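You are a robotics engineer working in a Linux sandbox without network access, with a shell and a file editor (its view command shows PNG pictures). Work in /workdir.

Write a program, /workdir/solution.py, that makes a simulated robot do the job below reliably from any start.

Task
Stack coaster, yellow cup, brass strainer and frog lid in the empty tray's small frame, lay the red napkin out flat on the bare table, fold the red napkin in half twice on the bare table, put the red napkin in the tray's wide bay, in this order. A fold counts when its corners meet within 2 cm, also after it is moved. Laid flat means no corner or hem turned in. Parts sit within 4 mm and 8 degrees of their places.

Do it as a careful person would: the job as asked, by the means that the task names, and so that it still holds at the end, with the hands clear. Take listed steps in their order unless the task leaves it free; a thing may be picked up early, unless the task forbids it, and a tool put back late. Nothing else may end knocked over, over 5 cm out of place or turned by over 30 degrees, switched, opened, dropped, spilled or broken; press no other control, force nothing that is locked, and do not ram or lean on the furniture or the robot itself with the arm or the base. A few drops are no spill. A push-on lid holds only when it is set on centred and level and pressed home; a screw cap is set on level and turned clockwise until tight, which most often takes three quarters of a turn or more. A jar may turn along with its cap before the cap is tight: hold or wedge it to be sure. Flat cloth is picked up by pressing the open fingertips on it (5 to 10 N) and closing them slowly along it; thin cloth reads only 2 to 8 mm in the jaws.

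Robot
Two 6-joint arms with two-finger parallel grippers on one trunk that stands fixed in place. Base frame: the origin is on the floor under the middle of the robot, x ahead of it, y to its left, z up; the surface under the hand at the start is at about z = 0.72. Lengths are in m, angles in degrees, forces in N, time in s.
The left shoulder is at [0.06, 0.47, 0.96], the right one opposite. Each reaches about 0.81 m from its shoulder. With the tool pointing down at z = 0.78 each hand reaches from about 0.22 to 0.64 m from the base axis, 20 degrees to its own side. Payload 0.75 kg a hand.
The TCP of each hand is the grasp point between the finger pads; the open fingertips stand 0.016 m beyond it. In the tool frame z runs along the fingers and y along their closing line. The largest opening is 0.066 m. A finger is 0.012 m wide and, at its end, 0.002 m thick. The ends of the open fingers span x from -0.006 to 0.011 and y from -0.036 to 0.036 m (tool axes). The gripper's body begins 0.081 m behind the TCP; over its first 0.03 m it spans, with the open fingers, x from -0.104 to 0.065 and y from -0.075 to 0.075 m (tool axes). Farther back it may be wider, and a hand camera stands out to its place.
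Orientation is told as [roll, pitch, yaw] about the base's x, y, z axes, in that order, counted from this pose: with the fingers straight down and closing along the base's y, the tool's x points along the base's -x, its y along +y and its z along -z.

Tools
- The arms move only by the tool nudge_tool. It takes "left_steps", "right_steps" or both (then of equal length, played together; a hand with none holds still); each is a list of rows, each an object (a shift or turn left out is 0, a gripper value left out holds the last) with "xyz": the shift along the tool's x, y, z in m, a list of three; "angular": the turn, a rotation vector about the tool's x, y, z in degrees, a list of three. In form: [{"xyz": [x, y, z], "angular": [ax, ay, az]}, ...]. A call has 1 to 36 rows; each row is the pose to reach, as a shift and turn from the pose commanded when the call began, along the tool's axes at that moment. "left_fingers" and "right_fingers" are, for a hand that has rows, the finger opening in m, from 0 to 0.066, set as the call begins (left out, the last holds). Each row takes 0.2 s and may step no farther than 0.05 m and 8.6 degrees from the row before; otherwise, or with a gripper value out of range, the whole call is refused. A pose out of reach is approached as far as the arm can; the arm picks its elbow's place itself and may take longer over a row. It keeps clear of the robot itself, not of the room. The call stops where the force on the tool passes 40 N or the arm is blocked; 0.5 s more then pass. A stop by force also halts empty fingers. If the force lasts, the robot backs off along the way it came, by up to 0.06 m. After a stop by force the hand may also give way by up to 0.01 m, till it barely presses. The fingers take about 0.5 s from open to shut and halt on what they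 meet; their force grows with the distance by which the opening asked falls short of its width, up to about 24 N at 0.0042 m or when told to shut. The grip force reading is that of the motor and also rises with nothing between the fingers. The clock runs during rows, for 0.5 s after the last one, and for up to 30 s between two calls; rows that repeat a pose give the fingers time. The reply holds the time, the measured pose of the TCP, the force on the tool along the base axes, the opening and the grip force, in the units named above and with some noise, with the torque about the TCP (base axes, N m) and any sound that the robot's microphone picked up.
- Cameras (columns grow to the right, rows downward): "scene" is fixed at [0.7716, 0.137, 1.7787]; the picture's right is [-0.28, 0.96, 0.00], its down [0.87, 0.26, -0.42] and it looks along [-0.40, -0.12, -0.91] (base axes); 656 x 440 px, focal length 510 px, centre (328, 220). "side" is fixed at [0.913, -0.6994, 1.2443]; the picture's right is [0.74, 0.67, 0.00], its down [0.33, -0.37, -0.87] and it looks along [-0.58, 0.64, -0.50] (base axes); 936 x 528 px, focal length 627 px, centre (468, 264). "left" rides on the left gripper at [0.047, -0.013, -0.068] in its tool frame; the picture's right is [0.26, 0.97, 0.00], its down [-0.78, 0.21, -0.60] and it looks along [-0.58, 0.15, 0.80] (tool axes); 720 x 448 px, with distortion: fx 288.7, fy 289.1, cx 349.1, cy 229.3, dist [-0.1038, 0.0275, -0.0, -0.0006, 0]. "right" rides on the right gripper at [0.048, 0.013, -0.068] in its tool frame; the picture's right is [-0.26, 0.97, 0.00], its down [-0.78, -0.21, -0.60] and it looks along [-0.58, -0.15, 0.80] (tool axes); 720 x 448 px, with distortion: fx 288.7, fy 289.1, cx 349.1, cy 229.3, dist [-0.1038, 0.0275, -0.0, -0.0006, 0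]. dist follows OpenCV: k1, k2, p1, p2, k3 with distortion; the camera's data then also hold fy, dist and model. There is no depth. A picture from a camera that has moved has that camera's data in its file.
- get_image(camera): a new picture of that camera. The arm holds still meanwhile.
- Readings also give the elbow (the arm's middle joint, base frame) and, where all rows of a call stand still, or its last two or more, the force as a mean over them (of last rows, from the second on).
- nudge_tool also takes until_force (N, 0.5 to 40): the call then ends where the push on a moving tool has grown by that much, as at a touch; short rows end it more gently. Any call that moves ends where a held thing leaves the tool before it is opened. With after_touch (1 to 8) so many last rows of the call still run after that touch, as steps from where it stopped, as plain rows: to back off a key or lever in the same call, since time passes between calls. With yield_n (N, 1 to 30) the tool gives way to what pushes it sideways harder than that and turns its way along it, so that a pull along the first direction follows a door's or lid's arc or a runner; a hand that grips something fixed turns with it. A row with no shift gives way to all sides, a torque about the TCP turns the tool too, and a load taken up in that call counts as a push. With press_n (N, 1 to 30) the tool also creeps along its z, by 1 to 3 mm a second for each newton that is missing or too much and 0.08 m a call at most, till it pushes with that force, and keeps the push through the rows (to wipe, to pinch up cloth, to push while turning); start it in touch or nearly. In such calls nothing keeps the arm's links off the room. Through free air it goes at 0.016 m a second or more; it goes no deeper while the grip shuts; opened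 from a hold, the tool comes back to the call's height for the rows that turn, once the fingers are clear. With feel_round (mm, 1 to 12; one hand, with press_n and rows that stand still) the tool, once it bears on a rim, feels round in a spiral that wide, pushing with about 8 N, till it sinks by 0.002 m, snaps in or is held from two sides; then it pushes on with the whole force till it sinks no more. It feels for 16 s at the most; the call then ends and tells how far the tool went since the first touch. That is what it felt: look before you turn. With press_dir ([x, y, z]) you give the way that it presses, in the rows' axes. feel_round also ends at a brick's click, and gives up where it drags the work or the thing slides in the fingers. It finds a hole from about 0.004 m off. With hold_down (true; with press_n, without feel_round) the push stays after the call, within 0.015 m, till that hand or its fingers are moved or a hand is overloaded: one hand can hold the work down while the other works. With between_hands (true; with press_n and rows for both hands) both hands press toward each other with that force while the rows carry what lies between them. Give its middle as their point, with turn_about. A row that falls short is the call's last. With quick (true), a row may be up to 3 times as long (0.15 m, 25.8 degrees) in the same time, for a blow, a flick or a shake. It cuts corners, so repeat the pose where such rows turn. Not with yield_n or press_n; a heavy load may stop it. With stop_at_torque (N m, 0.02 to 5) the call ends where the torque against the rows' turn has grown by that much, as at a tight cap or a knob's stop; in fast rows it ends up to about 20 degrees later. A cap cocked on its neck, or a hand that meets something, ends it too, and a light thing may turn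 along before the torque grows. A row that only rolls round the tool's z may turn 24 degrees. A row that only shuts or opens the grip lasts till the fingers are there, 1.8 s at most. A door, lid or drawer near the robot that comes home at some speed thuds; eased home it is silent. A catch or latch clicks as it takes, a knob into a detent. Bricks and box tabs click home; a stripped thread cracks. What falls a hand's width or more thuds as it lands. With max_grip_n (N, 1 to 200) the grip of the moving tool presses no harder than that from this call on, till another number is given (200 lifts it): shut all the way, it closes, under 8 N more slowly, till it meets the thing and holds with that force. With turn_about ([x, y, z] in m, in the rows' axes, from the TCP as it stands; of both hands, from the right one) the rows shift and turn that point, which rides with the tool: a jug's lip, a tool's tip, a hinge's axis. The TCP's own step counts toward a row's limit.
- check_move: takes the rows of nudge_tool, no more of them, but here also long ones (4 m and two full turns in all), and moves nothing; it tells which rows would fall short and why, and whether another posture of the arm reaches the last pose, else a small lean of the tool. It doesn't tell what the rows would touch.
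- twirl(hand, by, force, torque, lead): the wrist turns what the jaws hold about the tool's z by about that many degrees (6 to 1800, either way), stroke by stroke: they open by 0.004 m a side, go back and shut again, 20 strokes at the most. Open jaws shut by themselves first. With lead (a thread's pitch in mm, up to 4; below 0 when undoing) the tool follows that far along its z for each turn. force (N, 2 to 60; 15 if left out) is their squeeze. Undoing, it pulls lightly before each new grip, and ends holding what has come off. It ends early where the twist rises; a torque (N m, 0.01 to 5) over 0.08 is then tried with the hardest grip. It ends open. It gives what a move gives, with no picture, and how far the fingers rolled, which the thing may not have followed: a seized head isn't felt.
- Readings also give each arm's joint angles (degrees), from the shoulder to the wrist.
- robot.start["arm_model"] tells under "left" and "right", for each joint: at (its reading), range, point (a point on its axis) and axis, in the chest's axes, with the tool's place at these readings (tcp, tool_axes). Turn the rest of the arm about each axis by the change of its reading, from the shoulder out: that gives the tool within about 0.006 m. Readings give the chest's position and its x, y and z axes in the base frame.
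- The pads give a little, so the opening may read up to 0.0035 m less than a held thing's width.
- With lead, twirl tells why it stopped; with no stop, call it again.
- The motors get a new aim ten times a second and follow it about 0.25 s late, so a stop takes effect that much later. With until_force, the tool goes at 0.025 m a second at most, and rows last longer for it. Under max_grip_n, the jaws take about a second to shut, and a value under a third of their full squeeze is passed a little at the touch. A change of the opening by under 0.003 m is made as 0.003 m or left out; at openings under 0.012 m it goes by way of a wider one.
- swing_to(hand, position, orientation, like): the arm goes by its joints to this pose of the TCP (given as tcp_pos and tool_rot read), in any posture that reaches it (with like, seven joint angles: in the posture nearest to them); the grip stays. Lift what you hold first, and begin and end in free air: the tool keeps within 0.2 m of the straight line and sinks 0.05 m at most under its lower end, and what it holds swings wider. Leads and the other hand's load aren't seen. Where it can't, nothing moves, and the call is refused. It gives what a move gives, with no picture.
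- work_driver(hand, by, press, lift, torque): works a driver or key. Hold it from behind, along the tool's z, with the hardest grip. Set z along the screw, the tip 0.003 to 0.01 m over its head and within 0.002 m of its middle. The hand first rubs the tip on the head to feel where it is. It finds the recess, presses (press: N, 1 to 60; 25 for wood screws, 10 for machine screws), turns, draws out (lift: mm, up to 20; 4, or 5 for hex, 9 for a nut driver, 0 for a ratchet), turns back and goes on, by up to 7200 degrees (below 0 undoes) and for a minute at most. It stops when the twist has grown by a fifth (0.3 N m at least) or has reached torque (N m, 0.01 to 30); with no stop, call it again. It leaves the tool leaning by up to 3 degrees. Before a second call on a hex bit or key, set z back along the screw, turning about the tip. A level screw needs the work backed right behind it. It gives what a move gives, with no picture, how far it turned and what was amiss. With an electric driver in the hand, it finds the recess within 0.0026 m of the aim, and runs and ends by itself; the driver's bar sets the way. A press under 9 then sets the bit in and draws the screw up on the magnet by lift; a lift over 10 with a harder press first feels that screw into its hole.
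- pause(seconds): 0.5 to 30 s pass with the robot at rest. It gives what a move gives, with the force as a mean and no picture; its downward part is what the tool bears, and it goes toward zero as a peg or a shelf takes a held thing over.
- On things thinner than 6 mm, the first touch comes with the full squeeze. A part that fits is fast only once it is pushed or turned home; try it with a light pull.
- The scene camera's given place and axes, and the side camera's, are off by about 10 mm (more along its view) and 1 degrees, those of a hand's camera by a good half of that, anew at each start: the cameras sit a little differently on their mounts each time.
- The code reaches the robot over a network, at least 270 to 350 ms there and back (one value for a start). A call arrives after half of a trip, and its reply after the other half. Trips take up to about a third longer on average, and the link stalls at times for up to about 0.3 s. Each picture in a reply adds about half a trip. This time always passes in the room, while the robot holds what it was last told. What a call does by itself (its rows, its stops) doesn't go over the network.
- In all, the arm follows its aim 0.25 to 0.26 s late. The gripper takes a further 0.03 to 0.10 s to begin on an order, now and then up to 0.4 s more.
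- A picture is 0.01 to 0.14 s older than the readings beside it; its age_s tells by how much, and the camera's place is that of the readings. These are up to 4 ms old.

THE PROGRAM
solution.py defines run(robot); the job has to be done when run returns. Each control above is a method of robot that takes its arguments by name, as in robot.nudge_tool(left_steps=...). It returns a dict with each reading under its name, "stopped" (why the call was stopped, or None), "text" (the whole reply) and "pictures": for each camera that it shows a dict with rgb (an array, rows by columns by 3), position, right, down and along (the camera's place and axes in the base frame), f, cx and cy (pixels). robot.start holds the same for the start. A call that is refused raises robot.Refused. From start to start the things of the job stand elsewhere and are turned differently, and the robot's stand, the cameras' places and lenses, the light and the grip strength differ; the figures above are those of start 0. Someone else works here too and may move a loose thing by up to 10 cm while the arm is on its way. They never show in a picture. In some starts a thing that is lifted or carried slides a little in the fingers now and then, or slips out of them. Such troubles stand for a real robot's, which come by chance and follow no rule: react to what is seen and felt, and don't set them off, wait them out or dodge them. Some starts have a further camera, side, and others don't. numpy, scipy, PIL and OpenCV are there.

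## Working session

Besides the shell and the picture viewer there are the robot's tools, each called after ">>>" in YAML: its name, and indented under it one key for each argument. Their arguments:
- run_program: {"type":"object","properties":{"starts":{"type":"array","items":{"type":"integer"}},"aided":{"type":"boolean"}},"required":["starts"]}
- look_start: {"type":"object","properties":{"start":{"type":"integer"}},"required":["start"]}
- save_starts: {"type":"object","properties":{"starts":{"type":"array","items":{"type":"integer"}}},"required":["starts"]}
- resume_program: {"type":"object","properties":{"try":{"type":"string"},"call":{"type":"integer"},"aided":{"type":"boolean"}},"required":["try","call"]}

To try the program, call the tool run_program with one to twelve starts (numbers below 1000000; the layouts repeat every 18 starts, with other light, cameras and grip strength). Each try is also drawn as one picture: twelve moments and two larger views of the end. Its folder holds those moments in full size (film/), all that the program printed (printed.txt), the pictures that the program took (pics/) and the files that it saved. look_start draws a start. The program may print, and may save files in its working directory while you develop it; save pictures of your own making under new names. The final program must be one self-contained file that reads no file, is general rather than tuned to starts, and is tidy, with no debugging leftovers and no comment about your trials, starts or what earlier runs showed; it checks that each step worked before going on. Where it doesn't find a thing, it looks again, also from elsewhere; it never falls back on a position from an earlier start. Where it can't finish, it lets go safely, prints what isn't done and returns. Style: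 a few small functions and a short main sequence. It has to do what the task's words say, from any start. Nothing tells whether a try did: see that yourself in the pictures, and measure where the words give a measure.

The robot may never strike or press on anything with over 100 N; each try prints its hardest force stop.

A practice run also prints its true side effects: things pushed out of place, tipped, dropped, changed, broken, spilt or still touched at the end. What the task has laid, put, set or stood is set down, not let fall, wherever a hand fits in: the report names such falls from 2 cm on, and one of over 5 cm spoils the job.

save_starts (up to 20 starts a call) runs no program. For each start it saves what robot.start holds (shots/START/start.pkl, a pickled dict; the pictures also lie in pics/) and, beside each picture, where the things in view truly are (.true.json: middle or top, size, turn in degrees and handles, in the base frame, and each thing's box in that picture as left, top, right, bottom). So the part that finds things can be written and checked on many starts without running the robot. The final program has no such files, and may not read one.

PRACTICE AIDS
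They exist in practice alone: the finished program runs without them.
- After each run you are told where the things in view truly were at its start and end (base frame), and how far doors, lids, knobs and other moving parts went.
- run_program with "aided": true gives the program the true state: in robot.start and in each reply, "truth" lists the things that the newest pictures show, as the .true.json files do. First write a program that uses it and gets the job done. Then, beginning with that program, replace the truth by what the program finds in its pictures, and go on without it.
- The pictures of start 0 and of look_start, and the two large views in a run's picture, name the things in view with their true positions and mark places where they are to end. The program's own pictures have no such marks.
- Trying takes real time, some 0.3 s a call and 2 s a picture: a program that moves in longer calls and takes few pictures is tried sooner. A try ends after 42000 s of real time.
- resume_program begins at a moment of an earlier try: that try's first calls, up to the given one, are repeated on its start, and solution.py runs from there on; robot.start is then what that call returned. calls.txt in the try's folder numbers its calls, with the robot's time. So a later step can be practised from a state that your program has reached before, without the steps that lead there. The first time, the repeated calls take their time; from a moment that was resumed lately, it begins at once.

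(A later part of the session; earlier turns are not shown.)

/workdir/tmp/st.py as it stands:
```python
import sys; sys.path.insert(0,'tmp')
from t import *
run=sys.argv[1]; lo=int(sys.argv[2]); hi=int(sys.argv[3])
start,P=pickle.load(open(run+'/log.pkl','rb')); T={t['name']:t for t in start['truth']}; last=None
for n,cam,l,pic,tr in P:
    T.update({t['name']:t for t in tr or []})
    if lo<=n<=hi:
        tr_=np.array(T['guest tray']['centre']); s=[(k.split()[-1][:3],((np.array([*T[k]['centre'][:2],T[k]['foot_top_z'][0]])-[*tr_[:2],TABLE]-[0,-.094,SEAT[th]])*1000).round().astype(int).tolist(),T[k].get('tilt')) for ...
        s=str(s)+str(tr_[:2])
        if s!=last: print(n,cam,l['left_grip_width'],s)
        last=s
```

```bash
cd /workdir && cat src/g_lay.py; cat b.sh; cat dev/var.py dev/x44.py dev/log3.py; cat dev/st.py dev/pt.py
```

```text
# ---------------------------------------------------------------- laying the napkin out

def lane(room, x, half):
    """The lowest and highest y along which a thing of this half width can be drawn over bare table toward x."""
    free = [y for y in np.arange(DISH.place[1], TRAY.place[1], .005)
            if room.bare([at_height([x + ahead, y], 0) for ahead in np.arange(0, SIDE, .02)], 0.005)]
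    if len(free) * .005 < SIDE:
        raise Trouble("there is no room on the table for the napkin")
    half = min(half, (free[-1] - free[0]) / 2)
    return free[0] + half, free[-1] - half


def lay_site(room):
    """Where the middle of the flat napkin's near hem is to lie."""
    x = max(room.edge + .03, .29)
    return at_height([x, np.clip(0, *lane(room, x, SIDE / 2 + .05))], 0)


def take_wad(rig, arm, wad, yaw):
    """Pinches a wad of the heaped napkin lightly, at about this heading."""
    goal = cheapest(rig, arm, [(abs(turn_) + lean, hand_pose(wad, yaw + turn_, lean))
                               for turn_ in range(-70, 71, 10) for lean in range(0, 41, 5)], .06)
    rig.travel({arm: shifted(goal, UP * .07)}, grip=.06, max_grip_n=12)
    if rig.room.top_near(wad, 0) > TABLE and not still_there(DISH, rig.look(arm)):
        return False
    rig.lower({arm: goal}, hover=.035, within=.002)
    rig.press(arm, 6, 3)
    rig.press(arm, 6, 1, grip=0)
    return arm.width > .002


def draw_out(rig, site):
    """Draws the napkin low out of the dish and away from the robot, so that two corners trail flat behind."""
    arm, yaw = rig.right, DISH.yaw + 90
    if take_wad(rig, arm, at_height(overview(rig, .02).middle + toward(yaw - 10) * .043, .008), yaw):
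        far = min(site[0] + .17, .52)
        reach = arm.shoulder[1] + np.sqrt(.69 ** 2 - (far - arm.shoulder[0]) ** 2)
        y = min(TRAY.place[1] - .225, reach, max(DISH.place[1] + .31, site[0] - .31))
        start, bend, end = arm.tip, at_height([site[0] + .075, y], .065), at_height([far, y], .05)
        turned_by = heading(arm.pose[:3, 1]) - 90 - yaw
        way = [(at_height(start, .07), yaw), (at_height(.6 * start + .4 * bend, .08), 95), (bend - [0, .04, 0], 88),
               (bend + [.025, -.01, 0], 70), (end, 50), (at_height(end, .015), 50)]
        rig.steer(*[{arm: hand_pose(tip, heading_ + turned_by, 10)} for tip, heading_ in way], speed=0.1, free=False)
    let_go(rig, [arm])


def flat_corners(outline):
    """The napkin's corners if it lies flat, with each of them sharp; else None."""
    corners = outline.corners()
    sides, diagonals = (norm(corners - np.roll(corners, step, 0)) for step in (1, 2))
    sharp = all(outline.tip_near(corner, .008, span=16, widest=115) for corner in corners)
    return corners if sharp and sides.min() > .24 and diagonals.min() > .355 and outline.area > .064 else None


def right_corner(rig, outline):
    """The corner for the right hand: on the bare table, in its reach and farthest to the near right. Or None."""
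    tips = [tip for tip in outline.tips(widest=110) if rig.room.bare([tip[0]], .012) and stance(rig, rig.right, *tip)[0] < NO_WAY]
    return max(tips, key=lambda tip: tip[0] @ toward(-98), default=None)


def take_in_turn(rig, outline, corner):
    """Pinches the right corner, pulls the near hem straight by it, and pinches the corner at the hem's other end."""
    left, right = rig.arms
    other = outline.rim[np.argmax(outline.rim @ toward(heading(corner[0] - outline.middle) - 85))]
    if not pinch_corners(rig, {right: corner}):
        return False
    way = min(heading(right.tip - other), -55)
    goal = at_height(other + toward(way) * max(norm(right.tip - other), .25), .025)
    goal[2] += rig.room.top_near(goal, .05) - TABLE
    rig.steer(lifted(now([right]), goal[2] - right.tip[2]), {right: hand_pose(goal, way + 135, 10)}, speed=0.08)
    corner = Outline(rig.look(), other, .12).tip_near(other, .06)
    return bool(corner) and pinch_corners(rig, {left: (corner[0], heading(right.tip - corner[0]) + 45)}) and has_cloth(right)


def spread(rig, site):
    """Lifts the napkin by the two held corners and lays it down from its far hem to the site."""
    far = min(.345, .675 - site[0])
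    rig.steer(lifted(now(rig.arms), .04), speed=0.08)
    rig.steer(hem(rig, site, .08, .15), hem(rig, site, .2, .31, 35), hem(rig, site, far, .30, 55),
              give=(0.003, 15, 20, 15), free=False)
    rig.steer(*[hem(rig, site, *station) for station in ((far - .005, .245, 55), (.205, .21, 35), (.125, .16, 20),
                                                            (.055, .08), (.012, .025))],
              give=(0.002, 15, 20, 15), speed=0.1, free=False)
    rig.steer(hem(rig, site, .002, .006), speed=0.06, free=False)


def trails_flat(rig, site):
    """Whether the napkin lies stretched out beyond the hands, with both far corners sharp."""
    outline = Outline(rig.look(), site + [SIDE / 2, 0, 0], .22)
    far = [outline.tip_near(site + [.25, side * SIDE / 2, 0], .05, span=16, widest=115) for side in (1, -1)]
    return all(far) and norm(far[0][0] - far[1][0]) > .25 and all(
        norm(tip - arm.tip) > .236 for (tip, _), arm in zip(far, rig.arms))


def lay_out(rig):
    """Lays the napkin out flat on the bare table."""
    for attempt in range(5):
        outline = overview(rig)
        if flat_corners(outline) is not None:
            return
        corner = norm((outline.middle - DISH.place)[:2]) > .08 and right_corner(rig, outline)
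        if not corner:
            draw_out(rig, lay_site(rig.room))
            continue
        site = lay_site(rig.room)
        for _ in range(3 * take_in_turn(rig, outline, corner)):
            spread(rig, site)
            if not has_cloth(*rig.arms) or trails_flat(rig, site):
                break
        let_go(rig, rig.arms)
    raise Trouble("the napkin does not lie flat")
#!/bin/sh
cd /workdir; ./build.sh dev/st.py dev/pt.py dev/log3.py dev/var.py dev/x44.py "$@"
VAR=dict(y1=[.045,.045,-.045],iron=[0,1],tries=[2])
def run(robot):
    P.update(popq() if robot.start['t']>1 else variant(robot)); log('RES P',P)
    R,rig,tag,X=begin(robot,P.get('force')); HAS.update(rig=rig,o1=X.get('o1'))
    try:
        if tag is None:
            survey(rig)
            for p in PARTS: stack(rig,p)
            park(rig); rig.look(); log('RES final',[trel(p)[:2] for p in PARTS]); sv('stacked'); tag='stacked'
        if tag=='t1':
            if not fold_again(rig): raise Trouble('F2')
        elif tag not in('t2','c2'): fold_napkin(rig)
        try: stow(rig)
        finally: look_over(rig); h_stow(0,rig)
    except Trouble as e: log('RES Trouble',e); tc()
    except Exception: log('RES Error',traceback.format_exc()[-600:])
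    dump(R)
def h_draw(r,rig,site): c=tc(); log('RES heap',mm(c-site),tn())
wrapfn('draw_out',h_draw)
def rectof(o):
    (_,wh,a)=cv2.minAreaRect(o.rim[:,:2].astype(np.float32)); c=o.corners(); return mm(sorted(wh)),round(wrap(a,90)),round(o.area/wh[0]/wh[1],2),mm(norm(c-np.roll(c,1,0)))
_lo=look_over
def look_over(rig): HAS['view']=_lo(rig); return HAS['view']
def h_over(r,rig,h=None):
    HAS['ol']=r; log('RES  overview',round(r.area,4),*rectof(r),tn())
wrapfn('overview',h_over)
def h_close(r,rig,corners,w):
    c=tc(False); log('RES  close',r and [(a.side[0],nearest(c,t[0]),mm(t[0]-c[nearest(c,t[0])]),round(t[1])) for a,t in r.items()])
wrapfn('close_ups',h_close)
def h_sweep(r,rig,goals,w):
    c=tc(); c=c[HAS['o1']] if w>.06 else c
    log('RES  sweep',r,[(a.side[0],a.width,show(g),mm(a.tip-g[:3,3]),[mm((p-a.tip)@a.pose[:3,:3]) for p in c if norm(p-a.tip)<.05]) for a,g in goals.items()])
wrapfn('sweep',h_sweep)
def h_spread(r,rig,site): c=tc(); log('RES  spread',sides(c),tn())
wrapfn('spread',h_spread)
def h_trail(r,rig,site): log('RES  trails',r)
wrapfn('trails_flat',h_trail)
def sv(t,**X):
    save(HAS['rig'],t,o1=HAS.get('o1'),**X)
    if P.get('stop')==t: raise Trouble('stop')
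def h_lay(r,rig):
    r=HAS['ol'].corners(); c=tc(False); o=[nearest(c,p) for p in r]; HAS['o1']=[o[k] for k in (0,3,1,2)]; c=c[o]
    log('RES laid',o,mm(norm(c-np.roll(c,1,0))),mm(norm(c-np.roll(c,2,0))[:2]),mm(c[:,2]-TABLE),tn()); shot()
TOPS=[]
def top(view,mid,h=.003,r=.16):
    x,y=np.meshgrid(np.arange(r,-r,-r/150),np.arange(r,-r,-r/150),indexing='ij'); pts=np.dstack([x+mid[0],y+mid[1],0*x+TABLE+h])
    im=sample(view.rgb,view.project(pts)).copy(); TOPS.append(im); cv2.imwrite(f'top{len(TOPS):02d}.png',im[...,::-1])
def shot(): top(HAS['view'],HAS['ol'].middle)
def mtilt(a): return round(float(np.degrees(np.arcsin(a.pose[2,1]))),1)
def DBG(n,*a):
    rig=HAS['rig']
    if n=='before':
        goals,w=a; ax=unit(goals[rig.left][:3,1]*[1,1,0]); HAS['ax']=ax=ax*np.sign(ax[0]+ax[1]); c=HAS['c0']=tc(); L,R_=rig.arms; HAS['tl']={x:[mtilt(x)] for x in rig.arms}
        HAS['own']=own=(L,L,R_,R_) if abs(ax[0])>.7 else [max(rig.arms,key=lambda x:goals[x][0,3])]*4; log('RES  before',mm([(c[i]-goals[x][:3,3])@ax for i,x in zip(HAS['o1'],own)]))
    if n=='stage':
        for x in rig.arms: HAS['tl'][x].append(mtilt(x))
        log('RES   st',[mm((x.tip-g[:3,3])@g[:3,:2]) for x,g in a[0].items()])
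    if n=='land': log('RES   land',a[0].side[0],mm((a[0].tip-a[1][:3,3])@a[1][:3,:3]),mtilt(a[0]))
    if n=='drawn': log('RES  drawn',a[0].side[0],mm(a[1]))
    if n=='grips': log('RES  grips',a[0],mm([a[1],norm(a[2][0]-a[2][1])]))
    if n=='down': HAS['end']=a[0]; log('RES  down',a[0][:2].round(3),mm([norm(rig.left.tip-rig.right.tip)]),[show(x.pose) for x in rig.arms],[x.width for x in rig.arms])
def h_f1(r,rig):
    c=tc(); o=HAS['o1']; log('RES F1',r,'T-B left',mm(c[o[1]]-c[o[0]]),'right',mm(c[o[3]]-c[o[2]])); shot()
def h_pl(r,rig,goals,*_):
    c=tc(); ax=HAS['ax']; o=HAS['o1']; log('RES  tilts',*HAS['tl'].values())
    log('RES pinch',[round(a.width*1000,1) for a in rig.arms],'hand',mm([(a.tip-g[:3,3])@ax for a,g in goals.items()]),'moved',mm((c-HAS['c0'])[o]@ax),'now',mm([(c[i]-x.tip)@ax for i,x in zip(o,HAS['own'])]))
wrapfn('pinch_line',h_pl)
_DBG=DBG
def EU(end,p): return mm(np.asarray(p)@end.axes.T)
def O4(c): o=HAS['o1']; return c[[o[0],o[1],o[3],o[2]]]   # bottom to top in the packet
def held_idx(end): return slice(2,4) if end.side>0 else slice(0,4)
def pics(rig,*arms):
    if P.get('pics',1):
        for a in arms: SPY[0].get_image(camera=a.side)
def DBG(n,*a):
    rig=HAS['rig']; _DBG(n,*a)
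    if n=='end': end=a[0]; c=HAS['c0']=O4(tc()); log('RES end',end.side,mm(end.corner[:2]),round(end.yaw),EU(end,c-end.corner))
    if n=='crease': log('RES  crease',EU(a[0],a[1]-a[0].corner)[:2])
    if n=='pinched': end,A=a; c=O4(tc()); log('RES  pinched',A.width,show(A.pose),EU(end,A.tip-end.corner),'moved',EU(end,(c-HAS['c0'])[held_idx(end)]))
    if n=='sight': end,s=a; c=O4(tc(False)); log('RES  sight',s is not None and (EU(end,s-end.corner)[:2],[EU(end,p-s) for p in c if norm(p-s)<.05]))
    if n=='slide': end,B=a; c=O4(tc()); log('RES  slide',show(B.pose),jj(B),EU(end,lowtip(B)-end.corner),EU(end,c[held_idx(end)]-end.corner)); pics(rig,B)
    if n=='far':
        far=a[0]; c=O4(tc()); o=far.corner; log('RES  far',mm(o[:2]),'c',EU(far,c-o),'tips',[EU(far,x.tip-o) for x in rig.arms],[show(x.pose) for x in rig.arms],[x.width for x in rig.arms])
    if n=='off': c=O4(tc()); o=at_height(c[:2].mean(0),0); log('RES  off',mm(o[:2]),mm(c-o),'tip',mm(a[0].tip-o))
    if n=='carry':
        c=O4(tc()); L=rig.left; log('RES  carry',a[0],L.width,show(L.pose),mm(L.tip-TRAY.place),[inhand(L,p) for p in c])
        if P.get('pics',1): SPY[0].get_image(camera='scene')
def h_take(r,rig,corners,side,w):
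    B=rig.arms[::side][1]; c=O4(tc()); pics(rig,B); log('RES  taken',bool(r),[x.width for x in rig.arms],[inhand(B,p) for p in c[2 if side>0 else 0:]],r and mm([*r.bite[:2],r.span,r.ear]))
wrapfn('take_end',h_take)
def fin(c): c=O4(c); return f"3D {wide(c)} xy {wide(c*[1,1,0])} {mm(c-at_height(c.mean(0),0))}"
def h_f2(r,rig): log('RES F2',r,fin(tc())); shot()
def h_stow(r,rig):
    top(HAS['view'],apply(TRAY.pose,[0,.02,0]),.01); c=tc(); t=SPY[0].T['red napkin']; g=(TRAY.place-tfoot(TRAY))*[1,1,0]; bay=apply(TRAY.pose,[0,.044,0])
    b=(np.array(t['corners'])+g-bay)[:,:2]; log('RES STOW',fin(c),'box',mm(b.min(0)),mm(b.max(0)),tn())
def staged(name,hook,tag):
    wrapfn(name,hook); f=globals()[name]
    def g(rig,*a):
        r=f(rig,*a)
        if r is None or r: sv(tag,args=a)
        return r
    globals()[name]=g
staged('lay_out',h_lay,'laid'); staged('fold_once',h_f1,'t1'); staged('fold_again',h_f2,'t2')
# ---- states and cloth logging
def skey(r): return f"/workdir/states/{r['t']:.1f}_{r['left_joint angles'][0]:.0f}_{r['right_joint angles'][1]:.0f}.pkl"
def save(rig,tag,**extra):
    R=SPY[0]; rig.stay(rig.arms); M=(*rig.arms,rig.stand)
    pickle.dump(dict(err=[a.error for a in M],poses=[th.pose for th in THINGS],boxes=rig.room.boxes,edge=rig.room.edge,woods=[a.wood for a in M],model=R.start['arm_model'],n=R.n,tag=tag,extra=extra,floor=[a.floor for a in rig.arms],play=[a.play for a in rig.arms],sent=[a.sent for a in rig.arms]),open(skey(R.last),'wb'))
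    log('RES state',tag,R.n)
def begin(robot,force=None):
    R=Spy(robot); SPY.append(R)
    if R.start['t']<1: return R,Rig(R),None,{}
    import glob
    key=lambda f:np.array([float(x) for x in f.split('/')[-1][:-4].split('_')])
    fs=sorted(glob.glob('/workdir/states/*.pkl'),key=lambda f:np.abs(key(f)-key(skey(R.start))).sum())
    if force: fs=glob.glob(f'/workdir/states/{force}*.pkl')
    log('state file',fs[0],skey(R.start))
    S=pickle.load(open(fs[0],'rb')); R.start=dict(R.start); R.start['arm_model']=S['model']; rig=Rig(R); R.n=S['n']
    for a,e,w in zip((*rig.arms,rig.stand),S['err'],S['woods']): a.error,a.wood=e,w
    for th,p in zip(THINGS,S['poses']): th.put(p)
    for a,p,s in zip(rig.arms,S.get('play',[]),S.get('sent',[])):
        if not force: a.play,a.sent=p,s
    for a,f in zip(rig.arms,S.get('floor',[])): a.floor=f
    rig.room.boxes,rig.room.edge=S['boxes'],S['edge']
    return R,rig,S['tag'],S['extra']
HAS={}
def tc(pic=True):
    """true corners in the model's frame"""
    R=SPY[0]
    if pic:
        if HAS.get('side',True):
            try: R.get_image(camera='side')
            except Exception: HAS['side']=False; R.n-=0
        if not HAS.get('side',True): R.get_image(camera='scene')
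    if 'red napkin' not in R.T: return np.zeros((4,3))
    g=(TRAY.place-tfoot(TRAY))*[1,1,0]
    return np.array(R.T['red napkin']['own_corners'])+np.nan_to_num(g)
def tn(): t=SPY[0].T.get('red napkin',{}); return t.get('lies_open'),t.get('top_z')
def sloc(st,v): v=np.asarray(v); return mm([v@st.along,v@st.across,v[2]])
def nearest(c,p): return int(np.argmin(norm((c-p)[:,:2])))
def wide(c): return int(max(norm(a-b) for a in c for b in c)*1000)
TOPS=[]
def top(view,mid,h=.003,r=.16):
    x,y=np.meshgrid(np.arange(r,-r,-r/150),np.arange(r,-r,-r/150),indexing='ij'); pts=np.dstack([x+mid[0],y+mid[1],0*x+TABLE+h])
    im=sample(view.rgb,view.project(pts)).copy(); TOPS.append(im); cv2.imwrite(f'top{len(TOPS):02d}.png',im[...,::-1])
def pointing(tip,h,slope,roll): return hand_pose(tip,h,90-slope)@frame(turn(UP*np.radians(roll)))
def shovel(low,h,slope,roll,w=OPEN):
    return pointing(np.array(low)+(toward(h)*np.sin(np.radians(slope))+UP*np.cos(np.radians(slope)))*(w/2+.002),h,slope,roll)
def lowtip(a): return min([apply(a.pose,[0,s*(a.width/2+.002),0]) for s in (1,-1)],key=lambda q:q[2])
def inhand(a,p): return mm((p-a.tip)@a.pose[:3,:3])
def jj(a): return np.degrees(a.joints[3:]).round().astype(int).tolist()
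def scoop(R,rig,a,edge,h,slope,roll,Q,idx):
    """edge: point on the hem where the finger goes in"""
    F=lambda d,z,w=OPEN:{a:shovel(edge+toward(h)*d+UP*z,h,slope,roll,w)}; back=Q.get('back',.012); c0=tc(False); z=Q.get('zc',-.002)
    rel=lambda:((lowtip(a)-edge)@level([0,0,0],h)[:3,:3]*1000).round(1).tolist(); L=[]
    rig.move(F(-back,.03),speed=.06); rig.move(F(-back,.012),speed=.04); rig.move(F(-back,z),speed=.02,free=False); L.append(rel())
    for d in Q.get('ds',(.008,.024)):
        rig.move(F(d,z),speed=Q.get('speed',.03),free=False); R.get_image(camera=a.side); L.append((rel(),mm((tc(False)-c0)[idx])))
    rig.stay([a],grip=0,max_grip_n=200); c=tc(); log('RES scoop',a.side[0],*L); log('RES   w',a.width,'tip',loc(a.tip-edge,h),'moved',mm((c-c0)[idx]),'in',[inhand(a,p) for p in c[idx]],jj(a))
```

```bash
cd /workdir; grep ^RES runs/201_*/dev.txt | cut -c1-330; ls runs/201_start77/pics | tr '\n' ' '; cat tmp/cs.py; cat tmp/dry3.py
```

```text
RES Q dict()
RES P {}
RES  overview 0.0361 [136, 291] 4 0.91 [133, 274, 126, 283] (0.5, 0.739)
RES end 1 [470, -70] 95 [[280, 8, 4], [285, -3, 12], [8, 0, 7], [2, 2, 3]]
RES  crease [-15, 132]
RES  pinched 0.0025 hd-86 t40>-3 [6, 112, 5] moved [[0, 0, 0], [0, 0, 0]]
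RES  sight ([-11, 0], [[14, 1, 6], [8, 2, 3]])
RES  slide hd6 t58>112 [70, 61, -33] [-7, 61, 13] [[14, 3, 6], [7, 3, 2]]
RES  slide hd4 t58>111 [72, 59, -29] [21, 58, 8] [[7, 5, 7], [-1, 7, 2]]
RES  slide hd5 t58>114 [66, 64, -22] [32, 24, 0] [[13, 9, 25], [8, 4, 24]]
RES  taken True [0.0025, 0.0022] [[1, 5, -30], [-3, 2, -35]] [33, 24, 88, 21]
RES  sight ([-8, -42], [[-2, 13, 4], [-5, 1, 11]])
RES  far [493, 8] c [[14, 16, 4], [19, 6, 13], [-84, 35, 116], [-88, 31, 121]] tips [[-72, 102, 91], [-74, 26, 89]] ['hd8 t33>-34', 'hd0 t27>68'] [0.0025, 0.0022]
RES  sight ([-20, 0], [[6, 16, 4], [1, 6, 13]])
RES  far [493, 28] c [[-6, 16, 4], [-1, 6, 13], [-48, 30, 72], [-52, 26, 78]] tips [[-41, 104, 54], [-44, 24, 43]] ['hd37 t34>-35', 'hd1 t18>65'] [0.0025, 0.002]
RES  sight ([2, 0], [[4, 17, 4], [-1, 7, 13]])
RES  far [494, 26] c [[-4, 17, 4], [1, 7, 13], [-40, 30, 57], [-44, 26, 63]] tips [[-34, 104, 28], [-38, 22, 27]] ['hd55 t36>-35', 'hd1 t14>58'] [0.0025, 0.002]
RES  off [482, 24] [[-5, -2, 4], [5, 2, 13], [-18, -38, 57], [-13, -42, 63]] tip [-10, -36, 27]
RES  off [482, 24] [[-6, -2, 4], [6, 2, 9], [-16, -32, 50], [-11, -36, 54]] tip [-10, -36, 27]
RES  off [482, 25] [[-6, -3, 0], [6, 3, 2], [3, 12, 1], [6, 10, 4]] tip [-9, 2, 31]
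RES  overview 0.0192 [140, 150] 2 0.92 [129, 143, 134, 140] (0.27, 0.742)
RES F2 True 3D 17 xy 17 [[-8, -8, 0], [4, -3, 2], [1, 6, 1], [4, 4, 4]]
RES state t2 276
RES  overview 0.0192 [139, 153] 3 0.91 [129, 143, 134, 140] (0.27, 0.742)
RES end -1 [488, 32] -87 [[9, 12, 0], [4, 1, 2], [-5, 3, 1], [-3, 0, 4]]
RES  crease [-14, 136]
RES  pinched 0.002 hd-267 t41>11 [4, 104, 8] moved [[1, -3, 0], [2, -3, 0], [2, -4, 0], [3, -5, -1]]
RES  sight ([-5, -7], [[16, 17, 0], [12, 5, 1], [3, 7, 1], [6, 2, 3]])
RES  slide hd3 t58>-104 [78, 57, -22] [-6, 60, 11] [[16, 17, 1], [12, 5, 1], [2, 6, 1], [4, 0, 2]]
RES  slide hd3 t58>-104 [78, 55, -19] [23, 64, 5] [[16, 17, 1], [12, 6, 1], [2, 7, 1], [4, 0, 2]]
RES  slide hd3 t58>-105 [71, 61, -8] [25, 16, 4] [[36, -20, 2], [37, -30, 9], [15, -7, 10], [18, -8, 12]]
RES  taken True [0.0022, 0.002] [[-37, 14, 1], [-47, 8, -4], [-17, 4, -17], [-18, 4, -15]] [26, 16, 96, 18]
RES  carry up 0.0022 hd-42 t30>-40 [14, -491, 188] [[58, 129, 184], [50, 137, 183], [-18, 2, -17], [-19, 1, -14]]
RES  carry lay 0.0022 hd-134 t30>-138 [-103, 127, 199] [[32, 18, 258], [91, 47, 156], [-19, 7, -20], [-18, 0, -17]]
RES  carry lay 0.0022 hd-125 t25>-126 [-32, 58, 101] [[16, -107, 206], [57, -107, 84], [-20, 5, -20], [-18, 0, -16]]
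RES  carry lay 0.0022 hd-100 t15>-101 [32, -6, 28] [[45, -190, 73], [89, -157, 2], [-19, 5, -19], [-18, -1, -15]]
RES  off [254, 502] [[-21, -28, -52], [22, 27, 5], [164, -98, 52], [159, -97, 48]] tip [162, -83, 28]
RES  off [254, 503] [[-21, -27, -55], [22, 27, 4], [172, -102, 48], [166, -104, 40]] tip [164, -83, 28]
RES  off [254, 503] [[-21, -27, -55], [22, 27, 4], [192, -119, 7], [182, -112, 9]] tip [205, -91, 30]
RES  overview 0.0288 [142, 242] -12 0.84 [231, 100, 203, 130] (0.41, 0.752)
RES STOW 3D 240 xy 232 [[-115, 31, -55], [-72, 85, 4], [98, -61, 7], [88, -54, 9]] box [-138, -85] [89, 79] (0.41, 0.752)
RES Trouble the napkin has come unfolded
266_scene.json 266_scene.png 267_side.json 267_side.png 270_left.json 270_left.png 280_side.json 280_side.png 282_right.json 282_right.png 284_side.json 284_side.png 285_right.json 285_right.png 287_side.json 287_side.png 288_right.json 288_right.png 290_side.json 290_side.png 291_right.json 291_right.png 293_side.json 293_side.png 294_right.json 294_right.png 297_right.json 297_right.png 299_side.json 299_side.png 300_right.json 300_right.png 302_side.json 302_side.png 303_right.json 303_right.png 305_side.json 305_side.png 308_side.json 308_side.png 310_side.json 310_side.png 312_side.json 312_side.png 317_scene.json 317_scene.png 318_side.json 318_side.png 320_scene.json 320_scene.png 321_side.json 321_side.png 324_right.json 324_right.png 333_side.json 333_side.png 336_left.json 336_left.png 338_side.json 338_side.png 339_left.json 339_left.png 341_side.json 341_side.png 342_left.json 342_left.png 344_side.json 344_side.png 345_left.json 345_left.png 347_side.json 347_side.png 348_left.json 348_left.png 353_side.json 353_side.png 354_scene.json 354_scene.png 358_side.json 358_side.png 359_scene.json 359_scene.png 361_side.json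 361_side.png 362_scene.json 362_scene.png 364_side.json 364_side.png 365_scene.json 365_scene.png 366_side.json 366_side.png 368_side.json 368_side.png 370_side.json 370_side.png 373_scene.json 373_scene.png 374_scene.json 374_scene.png 375_side.json 375_side.png 376_side.json 376_side.png import sys,glob
from PIL import Image,ImageDraw
# cs.py RUN N [cols] [box]: the last N side (cropped) and hand pictures
r=sorted(glob.glob(f'runs/{sys.argv[1]}_*'))[0]; n=int(sys.argv[2]); cols=int(sys.argv[3]) if len(sys.argv)>3 else 4
pat=sys.argv[4].split('|') if len(sys.argv)>4 else ['side','left','right']
box=eval(sys.argv[5]) if len(sys.argv)>5 else (370,190,690,410)
fs=[f for f in sorted(glob.glob(r+'/pics/*.png')) if any(p in f.split('/')[-1] for p in pat)][-n:]
w=1500//cols; h=w*11//16; W=Image.new('RGB',(w*cols,h*((len(fs)+cols-1)//cols)))
for i,f in enumerate(fs):
    m=Image.open(f); m=m.crop(box) if 'side' in f else m.crop((200,60,520,280)) if 'scene' in f else m
    m=m.resize((w,h),Image.LANCZOS); ImageDraw.Draw(m).text((3,3),f.split('/')[-1][:-4],fill=(0,255,0)); W.paste(m,(i%cols*w,i//cols*h))
W.save('tmp/v.png')
import sys,os; sys.path.insert(0,'tmp')
import lib
from dry import *
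class FO:
    def __init__(s,*a): pass
    def squared(s,p,w): return at_height(p,0)
def show(P):
    z=P[:3,2]; return f'hd{heading(P[:3,1])-90:.0f} t{np.degrees(np.arccos(min(1,-z[2]))):.0f}>{heading(z):.0f}'
CUR={}; OUT=[]
def dbg(n,*a):
    if n in('pinched','slide','far','carry'): OUT.append((a[0] if n=='carry' else n)[:3]+' '+CUR['r'].stat()+(str([show(x.pose) for x in CUR['r'].arms]) if os.environ.get('S') else ' '+show(a[1].pose) if n=='pinched' or n=='slide' and not OUT[-1].startswith('sli') else ''))
lib.Outline=FO; lib.DBG=dbg
def rect(x0,x1,y0,y1): return np.array([[x0,y1,TABLE],[x0,y0,TABLE],[x1,y0,TABLE],[x1,y1,TABLE]])
lib.P.update(eval(os.environ.get('P','{}')))
for n in map(int,sys.argv[1:] or range(18)):
    r=CUR['r']=Dry(n); OUT.clear()
    for p in PARTS: p.put(seat(p)); mark(r.room,p)
    try:
        park(r); r.reset(); e=min(ends_near(r.room,lib.P.get('x1',.33),lib.P.get('y1',.045),SIDE/2+.012),key=lambda t:t[0])[1]; c=rect(e[0],e[0]+.138,e[1]-.138,e[1]+.138); OUT.append(str(e[:2]))
        end=take_end(r,c,1,.008); turn_over(r,end,c[3]); OUT.append('off '+r.stat()); y=r.right.tip[1]-.012; park(r); OUT.append('\n    y%.3f'%y); r.reset()
        class O:
            corners=lambda:rect(e[0],e[0]+.138,y-.138,y); fills=lambda *a:True
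        lib.overview=lambda *a:O; stow(r); OUT.append('off '+r.stat())
    except Trouble as e: OUT.append(str(e)+r.stat())
    print(n,' | '.join(o if os.environ.get('S') else __import__('re').sub(r' \d+/-?\d+/\d+','',o) for o in OUT))
```

```bash
cd /workdir && cat tmp/zz.py; python3 tmp/zz.py 201 2 0.7 324 333:420,230,640,380 320:260,110,440,240 321:420,230,640,380
```

```text
import sys,glob
from PIL import Image,ImageDraw
import numpy as np
# zz.py RUN cols gamma n:box ...
r=sorted(glob.glob(f'runs/{sys.argv[1]}*'))[0]; cols=int(sys.argv[2]); g=float(sys.argv[3]); A=sys.argv[4:]; w=1400//cols; h=w*3//4; W=Image.new('RGB',(w*cols,h*((len(A)+cols-1)//cols))); box=None
for i,a in enumerate(A):
    n,*b=a.split(':'); box=eval(b[0]) if b else box; f=glob.glob(f'{r}/pics/{n}_*.png')[0]
    m=Image.fromarray(((np.asarray(Image.open(f).convert('RGB').crop(box).resize((w,h),Image.LANCZOS))/255.)**g*255).astype('uint8')); ImageDraw.Draw(m).text((3,3),n,fill=(0,255,0)); W.paste(m,(i%cols*w,i//cols*h))
W.save('tmp/v.png')
```

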